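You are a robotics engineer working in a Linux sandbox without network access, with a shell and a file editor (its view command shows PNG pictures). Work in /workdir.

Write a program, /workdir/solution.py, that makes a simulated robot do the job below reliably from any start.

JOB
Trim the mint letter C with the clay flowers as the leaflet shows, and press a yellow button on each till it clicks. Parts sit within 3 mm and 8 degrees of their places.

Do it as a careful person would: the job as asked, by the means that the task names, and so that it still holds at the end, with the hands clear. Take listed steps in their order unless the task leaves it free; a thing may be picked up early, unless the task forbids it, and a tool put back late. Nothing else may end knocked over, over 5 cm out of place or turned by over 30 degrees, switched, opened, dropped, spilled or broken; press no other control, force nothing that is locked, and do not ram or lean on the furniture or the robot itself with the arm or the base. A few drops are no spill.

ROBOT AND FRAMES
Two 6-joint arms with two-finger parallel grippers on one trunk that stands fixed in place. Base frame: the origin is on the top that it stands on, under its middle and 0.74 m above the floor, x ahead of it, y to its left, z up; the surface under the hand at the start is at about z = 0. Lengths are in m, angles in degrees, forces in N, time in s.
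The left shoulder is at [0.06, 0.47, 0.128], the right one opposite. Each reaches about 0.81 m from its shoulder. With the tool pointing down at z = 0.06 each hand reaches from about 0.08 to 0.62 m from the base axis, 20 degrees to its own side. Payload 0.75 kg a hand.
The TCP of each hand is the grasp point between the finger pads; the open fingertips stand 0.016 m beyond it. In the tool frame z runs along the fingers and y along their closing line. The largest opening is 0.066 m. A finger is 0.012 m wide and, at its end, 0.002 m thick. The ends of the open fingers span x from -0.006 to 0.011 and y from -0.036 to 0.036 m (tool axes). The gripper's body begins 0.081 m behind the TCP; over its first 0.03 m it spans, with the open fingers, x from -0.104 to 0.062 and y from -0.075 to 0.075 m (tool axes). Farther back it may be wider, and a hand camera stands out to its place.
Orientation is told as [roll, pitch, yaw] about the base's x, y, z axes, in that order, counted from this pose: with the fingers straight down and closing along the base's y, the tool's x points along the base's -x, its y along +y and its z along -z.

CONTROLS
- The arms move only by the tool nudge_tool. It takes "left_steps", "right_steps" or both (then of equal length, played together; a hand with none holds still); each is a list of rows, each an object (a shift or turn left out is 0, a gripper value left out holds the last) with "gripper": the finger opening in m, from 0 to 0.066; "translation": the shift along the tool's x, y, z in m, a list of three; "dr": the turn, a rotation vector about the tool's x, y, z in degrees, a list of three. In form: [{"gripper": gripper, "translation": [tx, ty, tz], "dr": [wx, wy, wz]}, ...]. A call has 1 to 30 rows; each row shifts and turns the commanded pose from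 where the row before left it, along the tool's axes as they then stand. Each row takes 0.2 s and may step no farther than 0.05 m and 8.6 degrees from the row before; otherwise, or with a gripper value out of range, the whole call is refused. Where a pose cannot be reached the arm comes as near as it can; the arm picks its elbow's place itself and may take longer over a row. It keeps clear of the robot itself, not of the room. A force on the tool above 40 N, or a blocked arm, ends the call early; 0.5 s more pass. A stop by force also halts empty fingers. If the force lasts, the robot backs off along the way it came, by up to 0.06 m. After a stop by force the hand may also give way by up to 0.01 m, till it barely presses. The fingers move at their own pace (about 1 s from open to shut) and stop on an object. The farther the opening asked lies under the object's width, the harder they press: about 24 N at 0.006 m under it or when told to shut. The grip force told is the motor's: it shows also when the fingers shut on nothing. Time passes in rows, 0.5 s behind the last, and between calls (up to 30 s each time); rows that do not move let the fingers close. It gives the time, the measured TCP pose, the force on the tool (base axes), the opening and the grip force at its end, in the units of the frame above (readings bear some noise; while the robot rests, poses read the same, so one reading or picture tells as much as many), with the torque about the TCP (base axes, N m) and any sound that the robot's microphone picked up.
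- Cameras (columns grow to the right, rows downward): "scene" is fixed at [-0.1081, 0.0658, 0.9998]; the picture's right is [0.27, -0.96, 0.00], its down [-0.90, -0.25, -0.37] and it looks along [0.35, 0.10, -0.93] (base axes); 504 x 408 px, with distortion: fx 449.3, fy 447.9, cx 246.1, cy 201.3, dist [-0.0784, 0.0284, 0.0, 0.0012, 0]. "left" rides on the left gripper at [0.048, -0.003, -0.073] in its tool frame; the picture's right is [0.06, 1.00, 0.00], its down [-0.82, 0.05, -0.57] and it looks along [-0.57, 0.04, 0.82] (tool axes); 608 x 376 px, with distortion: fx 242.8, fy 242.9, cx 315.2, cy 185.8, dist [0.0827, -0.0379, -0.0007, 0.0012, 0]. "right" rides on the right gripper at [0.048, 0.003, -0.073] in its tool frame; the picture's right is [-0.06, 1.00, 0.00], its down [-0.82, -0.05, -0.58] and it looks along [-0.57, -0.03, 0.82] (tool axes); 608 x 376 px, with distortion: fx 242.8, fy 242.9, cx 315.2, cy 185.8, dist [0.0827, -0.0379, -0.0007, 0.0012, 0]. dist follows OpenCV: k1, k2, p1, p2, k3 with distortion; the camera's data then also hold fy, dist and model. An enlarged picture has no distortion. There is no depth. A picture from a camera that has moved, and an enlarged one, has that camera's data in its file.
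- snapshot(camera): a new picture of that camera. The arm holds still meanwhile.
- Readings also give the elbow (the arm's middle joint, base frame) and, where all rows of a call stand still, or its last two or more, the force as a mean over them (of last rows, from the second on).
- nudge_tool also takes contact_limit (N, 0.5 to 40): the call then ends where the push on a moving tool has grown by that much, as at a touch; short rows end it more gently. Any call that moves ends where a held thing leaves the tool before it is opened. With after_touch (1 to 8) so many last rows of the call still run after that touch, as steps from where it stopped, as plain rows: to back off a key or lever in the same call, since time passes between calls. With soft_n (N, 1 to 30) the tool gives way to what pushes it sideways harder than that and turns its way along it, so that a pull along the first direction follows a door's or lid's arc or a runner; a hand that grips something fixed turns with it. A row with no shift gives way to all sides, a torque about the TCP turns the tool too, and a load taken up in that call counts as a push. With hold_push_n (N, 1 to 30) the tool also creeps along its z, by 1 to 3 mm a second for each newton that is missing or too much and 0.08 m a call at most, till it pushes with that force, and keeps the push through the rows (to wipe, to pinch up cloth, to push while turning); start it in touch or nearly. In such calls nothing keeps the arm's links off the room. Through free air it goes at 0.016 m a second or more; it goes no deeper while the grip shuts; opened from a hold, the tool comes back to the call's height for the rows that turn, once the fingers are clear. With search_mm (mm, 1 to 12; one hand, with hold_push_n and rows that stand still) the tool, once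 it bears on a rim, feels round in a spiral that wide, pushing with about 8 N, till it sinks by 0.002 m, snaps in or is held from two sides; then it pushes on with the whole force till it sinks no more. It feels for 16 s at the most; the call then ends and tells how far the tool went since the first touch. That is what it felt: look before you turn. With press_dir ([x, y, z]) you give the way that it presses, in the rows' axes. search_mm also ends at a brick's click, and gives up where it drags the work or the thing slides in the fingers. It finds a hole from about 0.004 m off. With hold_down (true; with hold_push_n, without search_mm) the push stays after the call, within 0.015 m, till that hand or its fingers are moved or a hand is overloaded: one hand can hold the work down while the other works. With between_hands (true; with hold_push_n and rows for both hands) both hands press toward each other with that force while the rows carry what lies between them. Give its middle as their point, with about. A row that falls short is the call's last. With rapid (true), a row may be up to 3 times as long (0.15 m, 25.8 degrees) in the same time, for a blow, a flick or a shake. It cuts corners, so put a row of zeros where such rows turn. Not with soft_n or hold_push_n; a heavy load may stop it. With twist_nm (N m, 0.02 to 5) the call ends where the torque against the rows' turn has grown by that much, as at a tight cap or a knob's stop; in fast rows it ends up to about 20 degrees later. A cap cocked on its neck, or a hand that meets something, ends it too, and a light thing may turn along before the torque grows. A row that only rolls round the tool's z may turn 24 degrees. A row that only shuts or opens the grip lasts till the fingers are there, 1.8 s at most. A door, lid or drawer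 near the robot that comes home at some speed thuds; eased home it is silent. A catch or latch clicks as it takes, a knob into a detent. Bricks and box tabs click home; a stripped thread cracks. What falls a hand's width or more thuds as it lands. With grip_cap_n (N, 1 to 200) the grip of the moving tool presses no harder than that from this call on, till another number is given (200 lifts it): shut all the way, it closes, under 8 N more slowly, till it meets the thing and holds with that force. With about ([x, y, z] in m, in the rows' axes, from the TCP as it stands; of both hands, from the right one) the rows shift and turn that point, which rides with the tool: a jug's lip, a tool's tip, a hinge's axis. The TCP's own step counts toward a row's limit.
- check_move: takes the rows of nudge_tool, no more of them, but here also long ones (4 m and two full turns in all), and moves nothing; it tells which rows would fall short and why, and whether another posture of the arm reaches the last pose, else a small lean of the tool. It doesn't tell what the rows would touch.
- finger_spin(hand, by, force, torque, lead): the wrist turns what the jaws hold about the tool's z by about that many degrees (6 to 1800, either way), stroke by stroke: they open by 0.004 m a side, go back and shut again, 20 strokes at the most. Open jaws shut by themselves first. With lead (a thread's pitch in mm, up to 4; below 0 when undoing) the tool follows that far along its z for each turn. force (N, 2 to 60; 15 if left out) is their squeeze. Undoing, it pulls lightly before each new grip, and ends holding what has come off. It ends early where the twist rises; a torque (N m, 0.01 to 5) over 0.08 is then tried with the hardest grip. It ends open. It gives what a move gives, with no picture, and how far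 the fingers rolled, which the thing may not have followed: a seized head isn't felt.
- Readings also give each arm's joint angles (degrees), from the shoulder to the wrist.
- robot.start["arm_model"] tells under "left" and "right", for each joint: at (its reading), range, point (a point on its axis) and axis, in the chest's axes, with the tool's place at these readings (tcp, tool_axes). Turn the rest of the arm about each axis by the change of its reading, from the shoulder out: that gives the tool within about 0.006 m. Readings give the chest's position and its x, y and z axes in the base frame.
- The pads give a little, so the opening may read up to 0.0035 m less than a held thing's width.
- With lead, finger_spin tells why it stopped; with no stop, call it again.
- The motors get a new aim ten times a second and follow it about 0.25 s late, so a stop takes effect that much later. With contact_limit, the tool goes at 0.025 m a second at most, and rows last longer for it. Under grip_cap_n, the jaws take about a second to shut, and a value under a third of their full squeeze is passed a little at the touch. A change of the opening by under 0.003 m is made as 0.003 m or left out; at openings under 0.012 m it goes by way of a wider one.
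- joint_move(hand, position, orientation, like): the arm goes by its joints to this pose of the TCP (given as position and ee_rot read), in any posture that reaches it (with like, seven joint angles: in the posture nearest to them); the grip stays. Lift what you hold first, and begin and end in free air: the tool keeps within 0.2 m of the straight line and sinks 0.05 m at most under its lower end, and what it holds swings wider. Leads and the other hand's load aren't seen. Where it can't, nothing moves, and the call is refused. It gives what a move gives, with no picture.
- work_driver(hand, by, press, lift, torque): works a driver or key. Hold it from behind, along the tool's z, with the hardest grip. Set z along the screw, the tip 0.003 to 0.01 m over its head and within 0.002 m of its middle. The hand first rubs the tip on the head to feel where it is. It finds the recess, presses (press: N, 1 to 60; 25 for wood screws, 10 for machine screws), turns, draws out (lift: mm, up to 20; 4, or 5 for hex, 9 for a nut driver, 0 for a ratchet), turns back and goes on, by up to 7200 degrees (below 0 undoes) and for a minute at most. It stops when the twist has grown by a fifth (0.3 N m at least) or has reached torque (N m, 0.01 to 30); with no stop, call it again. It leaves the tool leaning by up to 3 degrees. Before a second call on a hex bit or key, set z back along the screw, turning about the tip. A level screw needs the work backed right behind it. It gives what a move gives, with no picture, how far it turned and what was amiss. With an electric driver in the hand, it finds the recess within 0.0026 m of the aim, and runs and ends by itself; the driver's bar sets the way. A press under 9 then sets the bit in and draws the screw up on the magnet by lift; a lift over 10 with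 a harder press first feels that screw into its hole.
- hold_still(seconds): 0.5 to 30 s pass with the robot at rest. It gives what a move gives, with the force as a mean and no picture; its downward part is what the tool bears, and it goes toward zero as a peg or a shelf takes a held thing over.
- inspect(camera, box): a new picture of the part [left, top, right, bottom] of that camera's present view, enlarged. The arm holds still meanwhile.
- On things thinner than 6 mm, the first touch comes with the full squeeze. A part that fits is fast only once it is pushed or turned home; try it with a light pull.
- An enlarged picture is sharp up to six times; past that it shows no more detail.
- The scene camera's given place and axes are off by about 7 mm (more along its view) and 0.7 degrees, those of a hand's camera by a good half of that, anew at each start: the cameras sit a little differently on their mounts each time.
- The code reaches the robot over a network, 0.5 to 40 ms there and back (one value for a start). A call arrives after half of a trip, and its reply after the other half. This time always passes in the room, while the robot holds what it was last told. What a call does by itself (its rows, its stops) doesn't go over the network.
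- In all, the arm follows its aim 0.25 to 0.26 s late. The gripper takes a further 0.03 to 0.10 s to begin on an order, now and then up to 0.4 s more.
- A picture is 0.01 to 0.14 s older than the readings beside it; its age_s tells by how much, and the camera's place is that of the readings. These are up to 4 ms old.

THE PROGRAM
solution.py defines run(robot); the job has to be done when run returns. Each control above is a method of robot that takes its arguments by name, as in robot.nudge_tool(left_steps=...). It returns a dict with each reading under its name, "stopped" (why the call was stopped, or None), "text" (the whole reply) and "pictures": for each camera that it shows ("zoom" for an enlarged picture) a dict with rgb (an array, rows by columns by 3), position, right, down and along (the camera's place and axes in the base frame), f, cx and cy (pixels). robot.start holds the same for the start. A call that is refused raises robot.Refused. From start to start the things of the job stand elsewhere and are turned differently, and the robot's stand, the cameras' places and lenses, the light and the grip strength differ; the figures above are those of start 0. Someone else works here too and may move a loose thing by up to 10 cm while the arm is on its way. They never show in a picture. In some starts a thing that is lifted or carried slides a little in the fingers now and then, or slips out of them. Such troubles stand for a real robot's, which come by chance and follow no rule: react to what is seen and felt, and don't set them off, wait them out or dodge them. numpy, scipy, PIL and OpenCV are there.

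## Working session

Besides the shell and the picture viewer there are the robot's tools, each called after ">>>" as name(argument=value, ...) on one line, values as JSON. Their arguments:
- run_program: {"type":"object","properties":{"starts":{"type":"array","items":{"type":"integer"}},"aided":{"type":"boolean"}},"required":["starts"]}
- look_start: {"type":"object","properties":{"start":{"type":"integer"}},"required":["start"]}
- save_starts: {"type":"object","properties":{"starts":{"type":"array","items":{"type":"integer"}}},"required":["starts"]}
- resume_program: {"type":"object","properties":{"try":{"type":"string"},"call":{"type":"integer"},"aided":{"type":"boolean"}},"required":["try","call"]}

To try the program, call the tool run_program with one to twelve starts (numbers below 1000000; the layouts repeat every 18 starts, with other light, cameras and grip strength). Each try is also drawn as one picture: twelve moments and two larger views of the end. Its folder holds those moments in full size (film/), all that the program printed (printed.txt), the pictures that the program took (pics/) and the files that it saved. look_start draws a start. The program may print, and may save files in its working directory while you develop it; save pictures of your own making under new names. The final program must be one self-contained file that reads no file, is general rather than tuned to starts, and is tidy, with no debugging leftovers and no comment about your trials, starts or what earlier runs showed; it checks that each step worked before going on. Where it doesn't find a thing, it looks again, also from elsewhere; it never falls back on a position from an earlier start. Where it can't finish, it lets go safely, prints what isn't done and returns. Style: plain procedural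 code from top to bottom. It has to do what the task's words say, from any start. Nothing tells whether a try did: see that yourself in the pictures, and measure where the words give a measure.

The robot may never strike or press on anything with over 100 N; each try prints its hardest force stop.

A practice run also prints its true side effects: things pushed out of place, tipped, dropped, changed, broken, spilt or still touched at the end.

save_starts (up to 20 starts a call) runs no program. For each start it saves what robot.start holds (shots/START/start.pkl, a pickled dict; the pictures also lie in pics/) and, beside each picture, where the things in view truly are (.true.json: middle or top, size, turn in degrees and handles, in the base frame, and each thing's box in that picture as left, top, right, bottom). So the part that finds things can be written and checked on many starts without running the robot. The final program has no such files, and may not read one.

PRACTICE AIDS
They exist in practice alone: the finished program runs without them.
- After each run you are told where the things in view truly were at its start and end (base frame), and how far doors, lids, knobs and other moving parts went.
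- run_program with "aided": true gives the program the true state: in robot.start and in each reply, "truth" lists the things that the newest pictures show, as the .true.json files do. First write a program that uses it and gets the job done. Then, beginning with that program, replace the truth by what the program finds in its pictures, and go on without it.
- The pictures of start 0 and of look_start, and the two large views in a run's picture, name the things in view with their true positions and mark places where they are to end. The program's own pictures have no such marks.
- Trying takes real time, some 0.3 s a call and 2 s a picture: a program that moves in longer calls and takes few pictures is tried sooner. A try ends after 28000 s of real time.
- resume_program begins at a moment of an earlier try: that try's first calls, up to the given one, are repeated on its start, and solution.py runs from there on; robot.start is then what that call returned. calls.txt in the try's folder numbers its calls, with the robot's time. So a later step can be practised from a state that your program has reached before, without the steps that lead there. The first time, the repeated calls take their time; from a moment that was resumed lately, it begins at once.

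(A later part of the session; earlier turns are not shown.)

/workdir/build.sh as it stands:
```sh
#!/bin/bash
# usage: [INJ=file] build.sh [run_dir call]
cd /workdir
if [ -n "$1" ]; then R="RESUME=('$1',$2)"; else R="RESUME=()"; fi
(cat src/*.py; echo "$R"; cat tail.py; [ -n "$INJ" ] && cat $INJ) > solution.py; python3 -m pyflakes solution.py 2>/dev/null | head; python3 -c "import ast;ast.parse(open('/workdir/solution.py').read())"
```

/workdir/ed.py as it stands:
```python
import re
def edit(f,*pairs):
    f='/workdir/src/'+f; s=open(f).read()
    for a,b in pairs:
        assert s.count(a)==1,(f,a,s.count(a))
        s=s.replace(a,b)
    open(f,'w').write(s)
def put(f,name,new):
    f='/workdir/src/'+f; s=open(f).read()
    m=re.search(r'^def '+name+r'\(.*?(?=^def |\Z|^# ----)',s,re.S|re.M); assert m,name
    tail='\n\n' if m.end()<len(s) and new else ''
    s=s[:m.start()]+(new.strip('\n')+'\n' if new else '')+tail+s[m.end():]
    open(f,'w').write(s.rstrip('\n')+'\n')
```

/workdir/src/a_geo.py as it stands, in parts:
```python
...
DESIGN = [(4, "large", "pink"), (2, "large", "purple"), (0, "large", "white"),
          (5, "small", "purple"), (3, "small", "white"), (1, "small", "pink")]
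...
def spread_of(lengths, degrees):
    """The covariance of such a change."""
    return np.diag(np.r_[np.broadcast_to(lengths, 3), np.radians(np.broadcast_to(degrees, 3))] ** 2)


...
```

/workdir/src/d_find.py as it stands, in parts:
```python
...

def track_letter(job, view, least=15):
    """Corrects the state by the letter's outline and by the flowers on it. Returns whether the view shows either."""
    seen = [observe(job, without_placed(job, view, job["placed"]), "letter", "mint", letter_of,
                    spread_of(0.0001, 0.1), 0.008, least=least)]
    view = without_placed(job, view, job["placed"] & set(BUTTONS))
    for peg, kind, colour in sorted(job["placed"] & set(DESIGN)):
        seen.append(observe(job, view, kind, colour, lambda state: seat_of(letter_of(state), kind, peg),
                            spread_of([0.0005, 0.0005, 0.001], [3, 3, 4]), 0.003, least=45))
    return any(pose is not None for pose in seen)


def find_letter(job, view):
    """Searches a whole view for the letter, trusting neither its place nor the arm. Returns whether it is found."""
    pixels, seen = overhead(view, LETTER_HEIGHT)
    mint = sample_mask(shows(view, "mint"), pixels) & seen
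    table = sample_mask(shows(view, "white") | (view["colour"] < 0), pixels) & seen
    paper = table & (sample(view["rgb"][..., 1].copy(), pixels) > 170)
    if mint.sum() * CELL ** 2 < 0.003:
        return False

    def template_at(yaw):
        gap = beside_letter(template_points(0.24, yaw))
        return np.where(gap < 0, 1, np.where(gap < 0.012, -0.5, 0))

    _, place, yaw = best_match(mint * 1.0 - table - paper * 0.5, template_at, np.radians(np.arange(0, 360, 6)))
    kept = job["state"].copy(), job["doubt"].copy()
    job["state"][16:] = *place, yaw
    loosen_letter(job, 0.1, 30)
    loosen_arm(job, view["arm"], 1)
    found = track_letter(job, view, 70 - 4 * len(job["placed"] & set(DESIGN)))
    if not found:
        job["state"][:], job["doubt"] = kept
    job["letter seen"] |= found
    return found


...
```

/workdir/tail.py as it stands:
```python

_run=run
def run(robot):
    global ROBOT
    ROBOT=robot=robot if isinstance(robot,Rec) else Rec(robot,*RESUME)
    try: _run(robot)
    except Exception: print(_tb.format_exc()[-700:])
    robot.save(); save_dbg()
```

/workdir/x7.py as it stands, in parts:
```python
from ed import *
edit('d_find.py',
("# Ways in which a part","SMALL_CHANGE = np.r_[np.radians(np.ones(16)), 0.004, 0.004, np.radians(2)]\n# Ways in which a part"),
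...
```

```bash
cd /workdir && cat src/e_plan.py src/f_act.py
```

```text
# ---- Planning ----

LEANS = np.radians([0, -8, 8, -16, 16, -24, 24, -32, 32])
STEEPEST_LEANS = np.radians([-41, 32])
SHARES = np.linspace(0, 1, 13)


def hand_points(opening):
    """Points all over the fingers, the camera, its line of sight and the gripper's body."""
    fingers = [[x, side * (opening / 2 + y), -up] for up in (0, 0.01, 0.02, 0.03, 0.045, 0.06, 0.08)
               for x in (-0.005 - 0.37 * up, 0, 0.005 + 0.18 * up) for y in (0, 0.001 + 0.5 * up) for side in (1, -1)]
    camera = [[x, y, z] for x, z in ((0.061, -0.075), (0.076, -0.094)) for y in (-0.022, 0, 0.022)]
    body = [[x, y, z] for x in np.linspace(-0.108, 0.06, 7) for y in np.linspace(-0.075, 0.075, 7)
            for z in (-0.095, -0.13, -0.19)]
    sight = [[0.5 * up, 0, -up] for up in (0.015, 0.03, 0.045)]
    return np.array(fingers + camera + sight + body)


def beside_post(points, centre, radius, top):
    return np.maximum(norm(points[:, :2] - centre, axis=1) - radius, points[:, 2] - top)


def tall_gap(job, points):
    """How far points keep from the leaflet, the robot's mast and its shoulders."""
    pole = np.outer(np.maximum(points[:, 2] - 0.09, 0), [-0.34, 0])
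    gaps = [beside_post(points, [-0.004, 0], 0.05, 0.05), beside_post(points, [0, 0], 0.032, 0.105),
            beside_post(points, pole, 0.018, 1)]
    gaps += [beside_post(points, arm["shoulder"][:2], 0.065, 0.2) for arm in job["arms"].values()]
    if job["leaflet"] is not None:
        x, y, z = apply(inv(job["leaflet"]), points).T
        front = z * np.sin(LEAFLET_LEAN) - x * np.cos(LEAFLET_LEAN)
        gaps.append(np.max([front, np.abs(y) - LEAFLET_WIDTH / 2, x - LEAFLET_DEPTH, z - LEAFLET_HEIGHT], 0))
    return np.min(gaps)


def low_gap(job, points, place):
    """How far points keep from the letter and from the loose parts other than the one at this place."""
    local = apply(inv(letter_of(job["state"])), points[points[:, 2] < 0.1])
    gaps = [beside_post(local, peg[:2], 0.009, 0.024).min() for peg in PEGS]
    gaps += [beside_post(local, PEGS[peg, :2], WIDTH[kind] / 2, FLOWER_HEIGHT).min() for peg, kind, _ in job["placed"]]
    if place[2] < LETTER_HEIGHT - 0.003:
        gaps.append(np.maximum(beside_letter(local), local[:, 2] - 0.005).min())
    gaps += [beside_post(points, part["place"][:2], WIDTH[part["kind"]] / 2, part["place"][2] + 0.012).min()
             for part in job["loose"] if 0.02 < norm(part["place"] - place) < 0.2]
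    return min(gaps)


def wrist_of(arm, hand):
    """Where the wrist lies from the shoulder."""
    return hand[:3, 3] - 0.214 * hand[:3, 2] - arm["shoulder"]


def reach_left(arm, hand):
    """How far a hand pose keeps from stretching the arm straight and from bending the wrist to its stop."""
    wrist = wrist_of(arm, hand)
    slope = np.arcsin(wrist[2] / norm(wrist)) - np.arccos(min(1, norm(wrist) / 0.606))
    forearm = np.r_[np.cos(slope) * wrist[:2] / norm(wrist[:2]), np.sin(slope)]
    return min(0.58 - norm(wrist), 0.3 * (np.radians(118) - np.arccos(forearm @ hand[:3, 2])))


def strain(arm, hand):
    """How awkward a hand pose is for the arm; over 100 if it is out of reach."""
    wrist = wrist_of(arm, hand)
    bearing, _, _, twist = np.abs(posture_of(arm, hand)[:4])
    return (max(0, (norm(wrist) - 0.47) / 0.04) ** 2 + max(0, (0.18 - norm(wrist[:2])) / 0.03) ** 2 + 0.05 * twist
            + 100 * (reach_left(arm, hand) < 0 or twist > 2.8 or bearing > 2.1))


def grip_of(kind, lean):
    """The hand's pose in a part's frame. On a flower each finger comes between two petals."""
    height = (0.0022 if kind == "button" else 0.0014) + 0.0045 * abs(np.sin(lean))
    return frame(turn(UP * np.pi / 12) @ turn([0, lean, 0]) @ POINTING_DOWN, UP * height)


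def tilt_left(grip):
    """How far a part in this grip still tilts when the hand leans as far as it can over the table."""
    lean = np.arctan2(grip[2, 0], -grip[2, 2])
    return np.clip(lean, *STEEPEST_LEANS) - lean


def hand_cost(job, arm, kind, place, hand, on_peg):
    """How ill a hand pose suits a part at this place. At a peg the camera should have the letter before it."""
    cost = strain(arm, hand)
    if cost > 100:
        return cost + 1000
    points = apply(hand, hand_points(WIDTH[kind] + 0.012))
    cost += np.exp(min(5, (0.022 - tall_gap(job, points)) / 0.006))
    if on_peg:
        inward = job["state"][16:18] - place[:2]
        return cost + 1.5 * (1 - hand[:2, 0] @ inward / norm(inward) / norm(hand[:2, 0]))
    return cost + np.exp(min(5, (0.01 - low_gap(job, points, place)) / 0.004))


def best_turn(job, arm, kind, place, grip, on_peg):
    """Of the poses that look the same for a part at this place, the best for this grip: its cost, and the pose."""
    count = 24 if kind == "button" else 12
    poses = [place @ upright([0, 0, 0], 2 * np.pi * k / count) for k in range(count)]
    return min(((hand_cost(job, arm, kind, place[:3, 3], pose @ grip, on_peg), pose) for pose in poses),
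               key=lambda option: option[0])


def lean_cost(job, arm, lean):
    """Leans like those that have failed in this step cost more."""
    return sum(1.5 * np.exp(-((lean - tried) / 0.15) ** 2) for hand, tried in job["tried"] if hand == arm["hand"])


def best_carry(job, arm, kind, source, target, on_peg):
    """The cost of carrying a part from one place to another, and the best lean for it that has not yet failed."""
    options = []
    for lean in LEANS:
        grip = grip_of(kind, lean)
        cost = ((lean - 0.06) / 0.33) ** 2 + lean_cost(job, arm, lean)
        cost += best_turn(job, arm, kind, source, grip, False)[0]
        if cost < min([100] + [option[0] for option in options]):
            options.append((cost + best_turn(job, arm, kind, target, grip, on_peg)[0], lean))
    return min(options, default=(np.inf, 0.0))


def free_spot(job):
    """A clear place on the table that both arms reach well."""
    spots = np.array([[x, y, 0] for x in np.arange(0.1, 0.36, 0.01) for y in np.arange(-0.12, 0.121, 0.01)])
    others = np.array([part["place"] for part in job["loose"]] + [[0, 0, 0]])
    room = np.minimum(norm(spots[:, None] - others, axis=2).min(1) - 0.025,
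                      beside_letter(apply(inv(letter_of(job["state"])), spots)))
    room = np.minimum(room, [tall_gap(job, spot[None] + 0.1 * UP) - 0.07 for spot in spots])
    far = np.max([norm((spots - arm["shoulder"])[:, :2], axis=1) for arm in job["arms"].values()], 0)
    return upright(spots[np.argmin(np.exp((0.06 - room) / 0.01) + (np.maximum(far - 0.5, 0) / 0.04) ** 2)])


def plan_carry(job, part, seat):
    """The arm and lean that take a part to its seat, or else to a spot from which the other arm can."""
    source, kind, options = upright(part["place"]), part["kind"], []
    for arm in job["arms"].values():
        cost, lean = best_carry(job, arm, kind, source, seat, True)
        options.append((cost, arm, lean, None))
    if min(option[0] for option in options) > 6:
        spot = free_spot(job)
        onward = min(best_carry(job, arm, kind, spot, seat, True)[0] for arm in job["arms"].values())
        for arm in job["arms"].values():
            cost, lean = best_carry(job, arm, kind, source, spot, False)
            options.append((cost + onward + 2, arm, lean, spot))
    cost, arm, lean, spot = min(options, key=lambda option: option[0])
    if cost > 150:
        raise RuntimeError(f"no arm reaches the {part['colour']} part and its peg")
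    return arm, lean, spot


def plan_righting(job, part):
    """The arm, lean and grip that take a fallen part across a level diameter, from as near its top as can be."""
    kind, lie, options = part["kind"], part["lie"], []
    count = 36 if kind == "button" else 12
    for k in range(count):
        closing = lie[:3, :3] @ arc(1, 0, [2 * np.pi * k / count + np.pi / 12])[0]
        if abs(closing[2]) < 0.27:
            ahead = np.cross(closing, UP)
            level = frame(squared_up([ahead, closing, np.cross(ahead, closing)]), apply(lie, UP * MIDDLE[kind]))
            for lean in LEANS:
                hand = level @ upright(-UP * MIDDLE[kind], -np.pi / 12) @ grip_of(kind, lean)
                cost = (closing[2] / 0.15) ** 2 + 2 * lean ** 2 + 20 * abs(tilt_left(inv(lie) @ hand))
                options += [(cost + lean_cost(job, arm, lean) + hand_cost(job, arm, kind, part["place"], hand, False),
                             arm, lean, inv(lie) @ hand) for arm in job["arms"].values()]
    cost, *plan = min(options, key=lambda option: option[0])
    if cost > 140:
        raise RuntimeError(f"the fallen {part['colour']} part is out of the fingers' reach")
    return plan


def travel(job, arm, goal, grip=None):
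    """Takes the hand over the low things and round the tall ones to a pose. The other arm is parked first."""
    for other in job["arms"].values():
        if other is not arm and job["working"] is other:
            park(job, other)
    job["working"] = arm
    start, end = posture_of(arm, hand_of(arm)), posture_of(arm, goal)
    lifted, over = start.copy(), end.copy()
    lifted[2], over[2] = max(start[2], TRAVEL_HEIGHT), max(end[2], TRAVEL_HEIGHT)
    drawn_in = [np.r_[posture[0], min(posture[1], 0.26), posture[2:]] for posture in (lifted, over)]
    level = [np.r_[posture[:3], other[3:]] for posture, other in ((lifted, over), (over, lifted))]
    body = hand_points(max(arm["opening"], grip or 0))

    def margins(route):
        poses = [pose_of(arm, a + share * (b - a)) for a, b in zip(route, route[1:]) for share in SHARES]
        return np.array([tall_gap(job, np.vstack([apply(pose, body) for pose in poses])),
                         min(reach_left(arm, pose) for pose in poses)])

    routes = [[lifted, *between, over] for between in ([], level[:1], level[1:], drawn_in[:1], drawn_in[1:], drawn_in)]
    enough = np.min([[0.03, 0], margins([lifted, lifted]), margins([over, over])], 0) - 0.003
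    route = max(routes, key=lambda route: min(0, *(margins(route) - enough)))
    if start[2] < TRAVEL_HEIGHT - 0.01:
        go(arm, pose_of(arm, lifted))
    for posture in route[1:]:
        go(arm, pose_of(arm, posture), grip)
    if end[2] < over[2]:
        go(arm, goal)


def park(job, arm):
    job["working"] = None
    travel(job, arm, pose_of(arm, [0, 0.22, 0.2, 0, 0, 0]))
    job["working"] = None


# ---- Looking round ----

# Bearing (inward) and distance from the shoulder of the points from which an arm looks over the table.
LOOKOUTS = [(0.95, 0.35), (0.4, 0.34), (1.3, 0.33), (0.75, 0.48)]


def sweep(job, arm, bearing, distance, height=0.22):
    """Turns the camera all round above a point, and halts for each picture."""
    twists = np.radians([-150, -90, -30, 30, 90, 150])
    for twist in twists if posture_of(arm, hand_of(arm))[3] < 0 else twists[::-1]:
        goal = pose_of(arm, [bearing, distance, height, twist, 0, 0])
        if tall_gap(job, apply(goal, hand_points(OPEN))) > 0.02:
            travel(job, arm, goal, OPEN)
            yield


def study_letter(job, arm):
    """Looks at the letter from two sides, as near as the arm gets with ease."""
    bearing, distance = posture_of(arm, letter_of(job["state"]) @ frame(POINTING_DOWN))[:2]
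    seen = False
    for twist, back in ((-0.5, 0.04), (0.5, 0.1)):
        goal = pose_of(arm, [bearing, min(distance - back, 0.5), 0.15, twist, 0, 0])
        if tall_gap(job, apply(goal, hand_points(OPEN))) > 0.02:
            travel(job, arm, goal, OPEN)
            view = look(arm)
            seen |= (job["letter seen"] and track_letter(job, view)) or find_letter(job, view)
    return seen


def survey(job):
    """Calibrates the cameras and arms and finds the letter, the leaflet and the loose parts."""
    arms = sorted(job["arms"].values(), key=lambda arm: abs(hand_of(arm)[1, 3]))
    job["working"], views = arms[1], []
    for bearing, distance in LOOKOUTS:
        for arm in arms:
            own = [look(arm) for _ in sweep(job, arm, -bearing * np.sign(arm["shoulder"][1]), distance)]
            if not arm["calibrated"]:
                calibrate_mount(arm, own)
            views += [without_fingers(view) for view in own]
        for view in sorted(views, key=lambda view: -view["clear"][shows(view, "mint")].sum(dtype=int)):
            if not job["letter seen"]:
                find_letter(job, view)
        find_leaflet(job, views)
        if job["letter seen"] and job["leaflet"] is not None and all(arm["calibrated"] for arm in arms):
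            break
    else:
        raise RuntimeError("the letter, the leaflet or the fingertips could not be made out")
    for arm in arms[::-1]:
        study_letter(job, arm)
    for view in views:
        track_letter(job, view)
    find_leaflet(job, views)
    for view in views:
        note_parts(job, spot_parts(job, view))


def nearest_arm(job, place):
    return min(job["arms"].values(), key=lambda arm: norm((arm["shoulder"] - place)[:2]))


def lookouts(job, place):
    """Halts a hand at one viewpoint after another, first round a place and then all over the table."""
    arm = job["working"] or nearest_arm(job, place)
    bearing, distance = posture_of(arm, frame(POINTING_DOWN, place))[:2]
    points = [(arm, bearing, np.clip(distance, 0.22, 0.48), 0.16)]
    if not arm["held"]:
        points += [(each, -bearing * np.sign(each["shoulder"][1]), distance, 0.22)
                   for bearing, distance in LOOKOUTS for each in job["arms"].values()]
    for arm, *point in points:
        for _ in sweep(job, arm, *point):
            yield arm


def search_letter(job, arm):
    """Looks for the letter where it was last, then all over the table."""
    place = letter_of(job["state"])[:3, 3]
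    return study_letter(job, arm) or any(find_letter(job, look(each)) for each in lookouts(job, place))


def search_part(job, kind, colour, views=None):
    """Looks for one more part of a kind than is known, from where one was last. Returns whether it is found."""
    known = len(parts_like(job["loose"], kind, colour))
    for arm in islice(lookouts(job, job["last place"]), views):
        look_round(job, arm, hand_of(arm)[:3, 3], 0.2, kind, colour)
        if len(parts_like(job["loose"], kind, colour)) > known:
            return True
    return False


# ---- Handling the parts ----

# How far a held part may have shifted and turned in the fingers, in its own frame, from the likeliest change on.
JUST_GRIPPED = [([0.002, 0.002, 0.0003], [1, 1, 5]), (0.004, 10)]
CARRIED = [(0.00015, [0.5, 0.5, 2]), ([0.0006, 0.0006, 0.003], 3), (0.004, 10)]


def name_of(kind, colour):
    return f"{colour} button" if kind == "button" else f"{kind} {colour} flower"


def like(pose, model, kind):
    """Of the poses that look the same for a part, the one turned most nearly like the model."""
    yaw = yaw_of(inv(pose) @ model)
    return pose @ upright([0, 0, 0], yaw if kind == "button" else yaw - wrap(yaw, np.pi / 6))


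def measure_part(job, arm, part, pose):
    """The pose of a part that rests about at this pose."""
    kind, view = part["kind"], close_look(arm, pose[:3, 3])
    if part["askew"]:
        found = observe(job, view, kind, part["colour"], lambda state: pose, spread_of(0.01, 3), 0.005)
    else:
        flat = upright([*pose[:2, 3], part["place"][2]], yaw_of(pose))
        slack = spread_of([0.05, 0.05, 0.001], [1.5, 1.5, 20])
        found = observe(job, view, kind, part["colour"], lambda state: flat, slack, 0.004, seeds_for(kind))
    if found is None:
        raise RuntimeError(f"the {name_of(kind, part['colour'])} was lost from sight")
    return like(found if part["askew"] else upright(found[:3, 3], yaw_of(found)), pose, kind)


def hover_over(job, arm, part, lean):
    """Brings the hand over where a part was seen. Returns the part as it is seen from there, if it is still there."""
    kind, colour, place, grip = part["kind"], part["colour"], part["place"], grip_of(part["kind"], lean)
    pose = best_turn(job, arm, kind, upright(place), grip, False)[1]
    travel(job, arm, pose @ grip @ frame(None, -UP * TRAVEL_HEIGHT / np.cos(lean)), OPEN)
    seen = (look_round(job, arm, place, 0.05, kind, colour)
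            or parts_like(look_closely(job, arm, place, kind, colour), kind, colour))
    return min((other for other in seen if norm((other["place"] - place)[:2]) < 0.03), default=None,
               key=lambda other: norm(other["place"] - place))


def pick_up(job, arm, part, grip):
    """Grips a loose part and lifts it. Later tries aim a little higher, in case a fingertip drags on the table."""
    kind, colour, pose = part["kind"], part["colour"], part["lie"]
    if not part["askew"]:
        pose = best_turn(job, arm, kind, measure_part(job, arm, part, pose), grip, False)[1]
    room = low_gap(job, apply(pose @ grip, hand_points(WIDTH[kind])), part["place"]) - 0.003
    dbg('room', room)
    travel(job, arm, raised(pose @ grip, 0.02), WIDTH[kind] + np.clip(2 * room, 0.005, 0.012))
    pose = measure_part(job, arm, part, pose)
    go(arm, raised(pose @ grip, 0.005), pace=0.01)
    for attempt in range(9):
        pose = measure_part(job, arm, part, pose)
        error, higher = pose_error(pose @ grip, hand_of(arm))[:3], UP * 0.0005 * np.clip(attempt - 1, 0, 3)
        dbg('pick', pose[:3, 3] * 1e3, error * 1e3, np.degrees(pose_error(pose @ grip, hand_of(arm))[3:]))
        if norm((error - np.clip(error, -higher, 0)) / [0.0013, 0.0013, 0.0008]) < 1 + 0.15 * attempt:
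            break
        steer(arm, error + higher, free=attempt < 2 or error[2] > 0)
    else:
        raise RuntimeError(f"the fingers could not be brought round the {name_of(kind, colour)}")
    set_grip(arm, WIDTH[kind] - 0.008)
    dbg('grip', arm['opening'], arm['gripping'])
    if not arm["gripping"]:
        raise RuntimeError(f"the fingers missed the {name_of(kind, colour)}")
    arm["held"] = {"kind": kind, "colour": colour, "pose": inv(hand_of(arm) @ arm["mount"]) @ pose, "mishaps": 0}
    arm["clicked"] = False
    measure_held(arm, JUST_GRIPPED)
    go(arm, raised(hand_of(arm), 0.02), pace=0.01)


def measure_held(arm, changes=CARRIED):
    """The held part's pose before the camera, found by the least of these changes that explains the picture.

    The pose on record is replaced only by a large change, so that the fits' small errors don't add up.
    """
    part = arm["held"]
    view = look(arm, apply(part["pose"], 0.005 * UP), 0.03 + 0.8 * WIDTH[part["kind"]])
    for lengths, degrees in changes:
        spread = spread_of(lengths, degrees)
        found = fit(view, SHAPES[part["kind"]], part["colour"], part["pose"], spread, 0.002 + np.max(lengths))
        surprise = found["shift"] @ inv(spread) @ found["shift"]
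        dbg('held', round(found['share'], 2), found['count'], found['shift'][:3] * 1e3, np.degrees(found['shift'][3:]), round(surprise), arm['opening'])
        if found["share"] > 0.65 and surprise < 30:
            if np.max(lengths) > 0.001:
                part["pose"] = found["pose"]
            return found["pose"]
    raise RuntimeError(f"the {name_of(part['kind'], part['colour'])} doesn't lie right in the fingers")


def hand_for(arm, pose):
    """The hand's pose that brings the held part to a pose."""
    return pose @ inv(arm["mount"] @ arm["held"]["pose"])


def let_go(arm):
    """Takes the push off the held part, opens the fingers and lifts them clear."""
    follow(arm, [arm["joints"]])
    kind, arm["held"] = arm["held"]["kind"], None
    set_grip(arm, WIDTH[kind] + 0.01)
    go(arm, raised(hand_of(arm), 0.035), pace=0.015)


def set_down(job, arm, spot):
    """Lays the held part on the table, as nearly upright as the hand can hold it there."""
    kind, colour, grip = arm["held"]["kind"], arm["held"]["colour"], hand_for(arm, np.eye(4))
    tilt = tilt_left(grip)
    height = MIDDLE[kind] * abs(np.cos(tilt)) + WIDTH[kind] / 2 * abs(np.sin(tilt))
    grip = frame(turn(tilt * grip[:3, 1]), UP * height) @ raised(grip, -MIDDLE[kind])
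    spot = best_turn(job, arm, kind, spot, grip, False)[1]
    dbg('down', spot[:2, 3] * 1e3, np.degrees(tilt))
    travel(job, arm, raised(spot @ grip, 0.015))
    go(arm, raised(spot @ grip, -0.0005), pace=0.005)
    let_go(arm)
    job["loose"].append({"kind": kind, "colour": colour, "place": spot[:3, 3], "doubt": 0.0})


def confirm_letter(job, view):
    if not track_letter(job, view):
        job["letter seen"] = False
        raise RuntimeError("the letter is not where it was seen")


def offset_from_seat(job, arm, peg):
    """The seat's pose, and how far the held part is from it, as seen now."""
    held, view = measure_held(arm), look(arm)
    confirm_letter(job, view)
    pose = camera_of(view) @ held
    seat = like(seat_of(letter_of(job["state"]), arm["held"]["kind"], peg), pose, arm["held"]["kind"])
    dbg('offset', pose_error(pose, seat)[:3] * 1e3, np.degrees(pose_error(pose, seat)[3:]))
    return seat, pose_error(pose, seat)


def line_up(job, arm, peg, tip, aside):
    """Brings the held part to where the shoulder's swing takes it onto the peg's tip, or aside. Returns the gap."""
    for attempt in range(16):
        seat, offset = offset_from_seat(job, arm, peg)
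        gap, swing = offset[2] - tip, swing_of(arm)
        miss = offset[:3] - swing * (gap + 0.001) - UP * (tip - 0.001) - aside
        dbg('miss', attempt, miss[:2] * 1e3, round(gap * 1e3, 1))
        if norm(miss) > 0.008 or norm(offset[3:]) > 0.05 or gap > 0.013:
            go(arm, hand_for(arm, raised(seat, tip + 0.007)), pace=0.01)
        elif norm(miss) > 0.0006 + 0.00005 * attempt:
            steer(arm, swing * (0.0045 - gap) - miss, slack=0.0025)
        else:
            return gap
    raise RuntimeError("the part could not be lined up with its peg")


def lower_onto(job, arm, peg):
    """Slides the held part down its peg. Where it lands on the tip, it is tried again a little nearer or farther."""
    kind, grip = arm["held"]["kind"], hand_for(arm, np.eye(4))
    cost, seat = best_turn(job, arm, kind, seat_of(letter_of(job["state"]), kind, peg), grip, True)
    if cost > 100 or tilt_of(grip @ frame(POINTING_DOWN)) > LEANS.max() + 0.15:
        raise RuntimeError("the peg can't be reached with this grip")
    travel(job, arm, hand_for(arm, raised(seat, TRAVEL_HEIGHT - seat[2, 3])))
    tip = LETTER_HEIGHT + PEG_HEIGHT - seat[2, 3]
    along = np.cross(hand_of(arm)[:3, 1], UP)
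    for aside in (0, 0.0015, -0.0015):
        gap = line_up(job, arm, peg, tip, aside * along)
        for _ in range(2):
            steer(arm, -swing_of(arm) * max(gap + 0.005, 0.0045), free=False)
            loosen_letter(job, 0.0005, 0.3)
            offset = offset_from_seat(job, arm, peg)[1]
            gap = offset[2] - tip
            if norm(offset[:2]) > 0.004:
                break
            if gap < -0.003:
                return offset
        steer(arm, UP * (0.005 - gap), free=False)
    raise RuntimeError("the part did not go onto its peg")


def thread_flower(job, arm, peg):
    """Lets the held flower down its peg till it lies on the letter, and lets go."""
    offset = lower_onto(job, arm, peg)
    for attempt in range(5):
        steer(arm, np.r_[-0.5 * offset[:2], max(0.0005 - offset[2], -0.006)], free=False)
        loosen_letter(job, 0.0005, 0.3)
        offset = offset_from_seat(job, arm, peg)[1]
        if offset[2] < 0.002 + 0.0008 * attempt and norm(offset[:2]) < 0.004:
            let_go(arm)
            return
    raise RuntimeError("the flower did not go down its peg")


def press_button(job, arm, peg):
    """Sets the held button on its peg and presses, harder each time, till the click is heard."""
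    try:
        steer(arm, -UP * lower_onto(job, arm, peg)[2], free=False)
        for force in (8, 12, 17, 23):
            if not arm["clicked"]:
                push_down(arm, force)
                dbg('press', force, arm['clicked'], ROBOT.last[arm['hand'] + '_force'])
    finally:
        loosen_letter(job, 0.001, 0.5)
        if arm["clicked"]:
            job["placed"].add(BUTTONS[peg])
            let_go(arm)
    if not arm["clicked"]:
        raise RuntimeError("the button did not click")


def sits_right(job, arm, step):
    """Whether the hand's camera shows a part in its place on the letter."""
    peg, kind, colour = step
    loosen_letter(job, 0.0005, 0.3)
    if not track_letter(job, look(arm)):
        return False
    seat = seat_of(letter_of(job["state"]), kind, peg)
    view = without_placed(job, close_look(arm, seat[:3, 3]), job["placed"] & set(BUTTONS) - {step})
    found = fit(view, SHAPES[kind], colour, inv(camera_of(view)) @ seat, spread_of(0.002, [2, 2, 15]), 0.003,
                seeds_for(kind))
    shift = found["shift"]
    dbg('sits', step, round(found['share'], 2), found['count'], shift[:3] * 1e3, np.degrees(shift[3:]))
    turned = 0 if kind == "button" else wrap(shift[5], np.pi / 6)
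    return found["share"] > 0.6 and norm(shift[:3]) < 0.0025 and norm([*shift[3:5], turned]) < np.radians(5)
```

```bash
cd /workdir && python3 - <<'E'
from ed import *
edit('d_find.py',
("def track_letter(job, view, least=15):","def track_letter(job, view, reach=0.008, least=15):"),
("spread_of(0.0001, 0.1), 0.008, least=least)]","spread_of(0.0001, 0.1), reach, least=least)]"),
("""    found = track_letter(job, view, 70 - 4 * len(job["placed"] & set(DESIGN)))
""","""    least = 70 - 4 * len(job["placed"] & set(DESIGN))
    found = any(track_letter(job, view, reach, least) for reach in (0.016, 0.008))
"""))
E
cat dev.py | head -40; ls; python3 y3.py sv1.pkl
```

```text
import json,pickle,glob,sys,types,os
for _f in sorted(glob.glob('/workdir/src/[a-z]_*.py')): exec(compile(open(_f).read(),_f,'exec'))
from scipy.optimize import least_squares
from mont import mont
np.set_printoptions(suppress=True,linewidth=200,precision=2)
def loadpic(f):
    p=json.load(open(f[:-4]+'.json')); p['rgb']=cv2.imread(f)[:,:,::-1].copy(); return p
def draw(view,shape,colour,pose,z=2,im=None):
    if im is None: im=cv2.resize(view['rgb'][:,:,::-1].astype(np.uint8),None,fx=z,fy=z,interpolation=cv2.INTER_CUBIC)
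    px,n,pull=outline(view,shape,pose)
    if len(px)==0: return im
    sc=norm(pull[:,:3],axis=1)*1e-3
    off=edge_offsets(edge_layers(view,colour),px,n,1.5+0.5*sc)
    for p,o,s in zip(px,off,sc):
        cv2.circle(im,tuple(np.round(((p+0.5)*z-0.5)*8).astype(int)),8,(255,0,0) if abs(o)<0.6+0.3*s else (0,0,255),-1,cv2.LINE_AA,3)
    return im
def Replay(d,upto=10**9): return Rec(None,d.split('/')[-1],upto)
btn.pkl
build.sh
c1.py
cal1.py
cal2.py
cal3.pkl
cal3.py
cal4.py
chk.py
dbg.txt
dev.py
e1.py
e2.py
e3.py
e4.py
e5.py
e6.py
e7.py
ed.py
f1.py
f2.py
f3.py
f4.py
f5.py
fake.py
final.sh
h1.py
h2.py
h3.py
h4.py
h5.py
inj_drop.py
inj_slip.py
inj_t.py
j1.py
j2.py
k1.py
k2.py
k3.py
k4.py
kin0.py
l1.py
last.sh
letter0.pkl
letter1.pkl
lg.sh
lib0.py
m1.py
m2.py
mont.py
o1.txt
o2.txt
o3.txt
old
orbit.pkl
pic.py
pics
q.py
recs.pkl
rp.py
runs
s1.py
s2.py
shots
solution.py
solution_final_v1.py
solution_final_v2.py
src
src_018
start0
summ.py
sv1.pkl
sv2.pkl
t1.py
t2.py
t3.py
t4.py
t5.py
tail.py
u1.py
u2.py
u3.py
u4.py
u5.py
v
vis0.py
w1.py
w2.py
w3.py
w4.py
w5.py
w6.py
w7.py
x1.py
x2.py
x3.py
x4.py
x5.py
x6.py
x7.py
y1.py
y2.py
y3.py
y4.py
y5.py
024_start42 23 left [ 1.   72.    4.9   7.07  4.6 ]
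156 found 114 share hist [  0   0   0   2   3 109] missed with count>=40 15 255 s
```

```bash
cd /workdir && ./build.sh && cat summ.py && tail -5 solution.py
```

```text
import sys,re
for d in sys.argv[1:]:
    print('==',d); line=''
    for l in open(f'/workdir/runs/{d}/dbg.txt'):
        w=l.split()
        if len(w)<2: continue
        if w[1]=='PLAN':
            if line: print(line)
            m=re.match(r"(\d+) PLAN \((\d), '(\w+)', '(\w+)'\) \[(.*?)\] (\w+) (\S+) (.*)",l); xyz=[int(float(x)) for x in m[5].split()]
            line=f"{m[1]} p{m[2]} {m[3][0]}{m[4][:2]} {xyz[0]},{xyz[1]}{'^' if xyz[2]>10 else ''} {m[6][0]} {int(float(m[7]))}{'' if m[8]=='None' else ' relay'} |"; 
        elif w[1]=='pick': line+='.'
        elif w[1]=='grip': line+='G'
        elif w[1]=='miss': line+='m' if w[2]!='0' else ' M'
        elif w[1]=='press': line+=f' F{w[2]}{"!" if w[3]=="True" else ""}'
        elif w[1]=='held' and float(w[2])<=0.65: line+='h'
        elif w[1]=='sits':
            m=re.search(r"\) (\S+) (\d+) \[(.*?)\] \[(.*?)\]",l); s=[float(x) for x in m[3].split()]; r=[float(x) for x in m[4].split()]
            bad=float(m[1])<0.75 or sum(x*x for x in s)>1.6**2 or abs(r[0])+abs(r[1])>5 or ('button' not in l and abs((r[2]+15)%30-15)>4)
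            line+=' s' if not bad else f' S({w[0]} {m[1]} {m[3]} | {m[4]})'
        elif w[1]=='RIGHT': line+=' RIGHT('+' '.join(w[2:]).replace('.','')+')'
        elif w[1]=='down': line+=' down'
        elif w[1]=='INJECT': line+=' INJ'+l[l.index('] [')+1:].strip().replace(' ','')
        elif w[1]=='MISHAP' and w[2]=='injected': pass
        elif w[1]=='MISHAP': line+=f' <<{w[0]} '+' '.join(w[2:])[:70]+'>>'
    print(line)
    global ROBOT
    ROBOT=robot=robot if isinstance(robot,Rec) else Rec(robot,*RESUME)
    try: _run(robot)
    except Exception: print(_tb.format_exc()[-700:])
    robot.save(); save_dbg()
```

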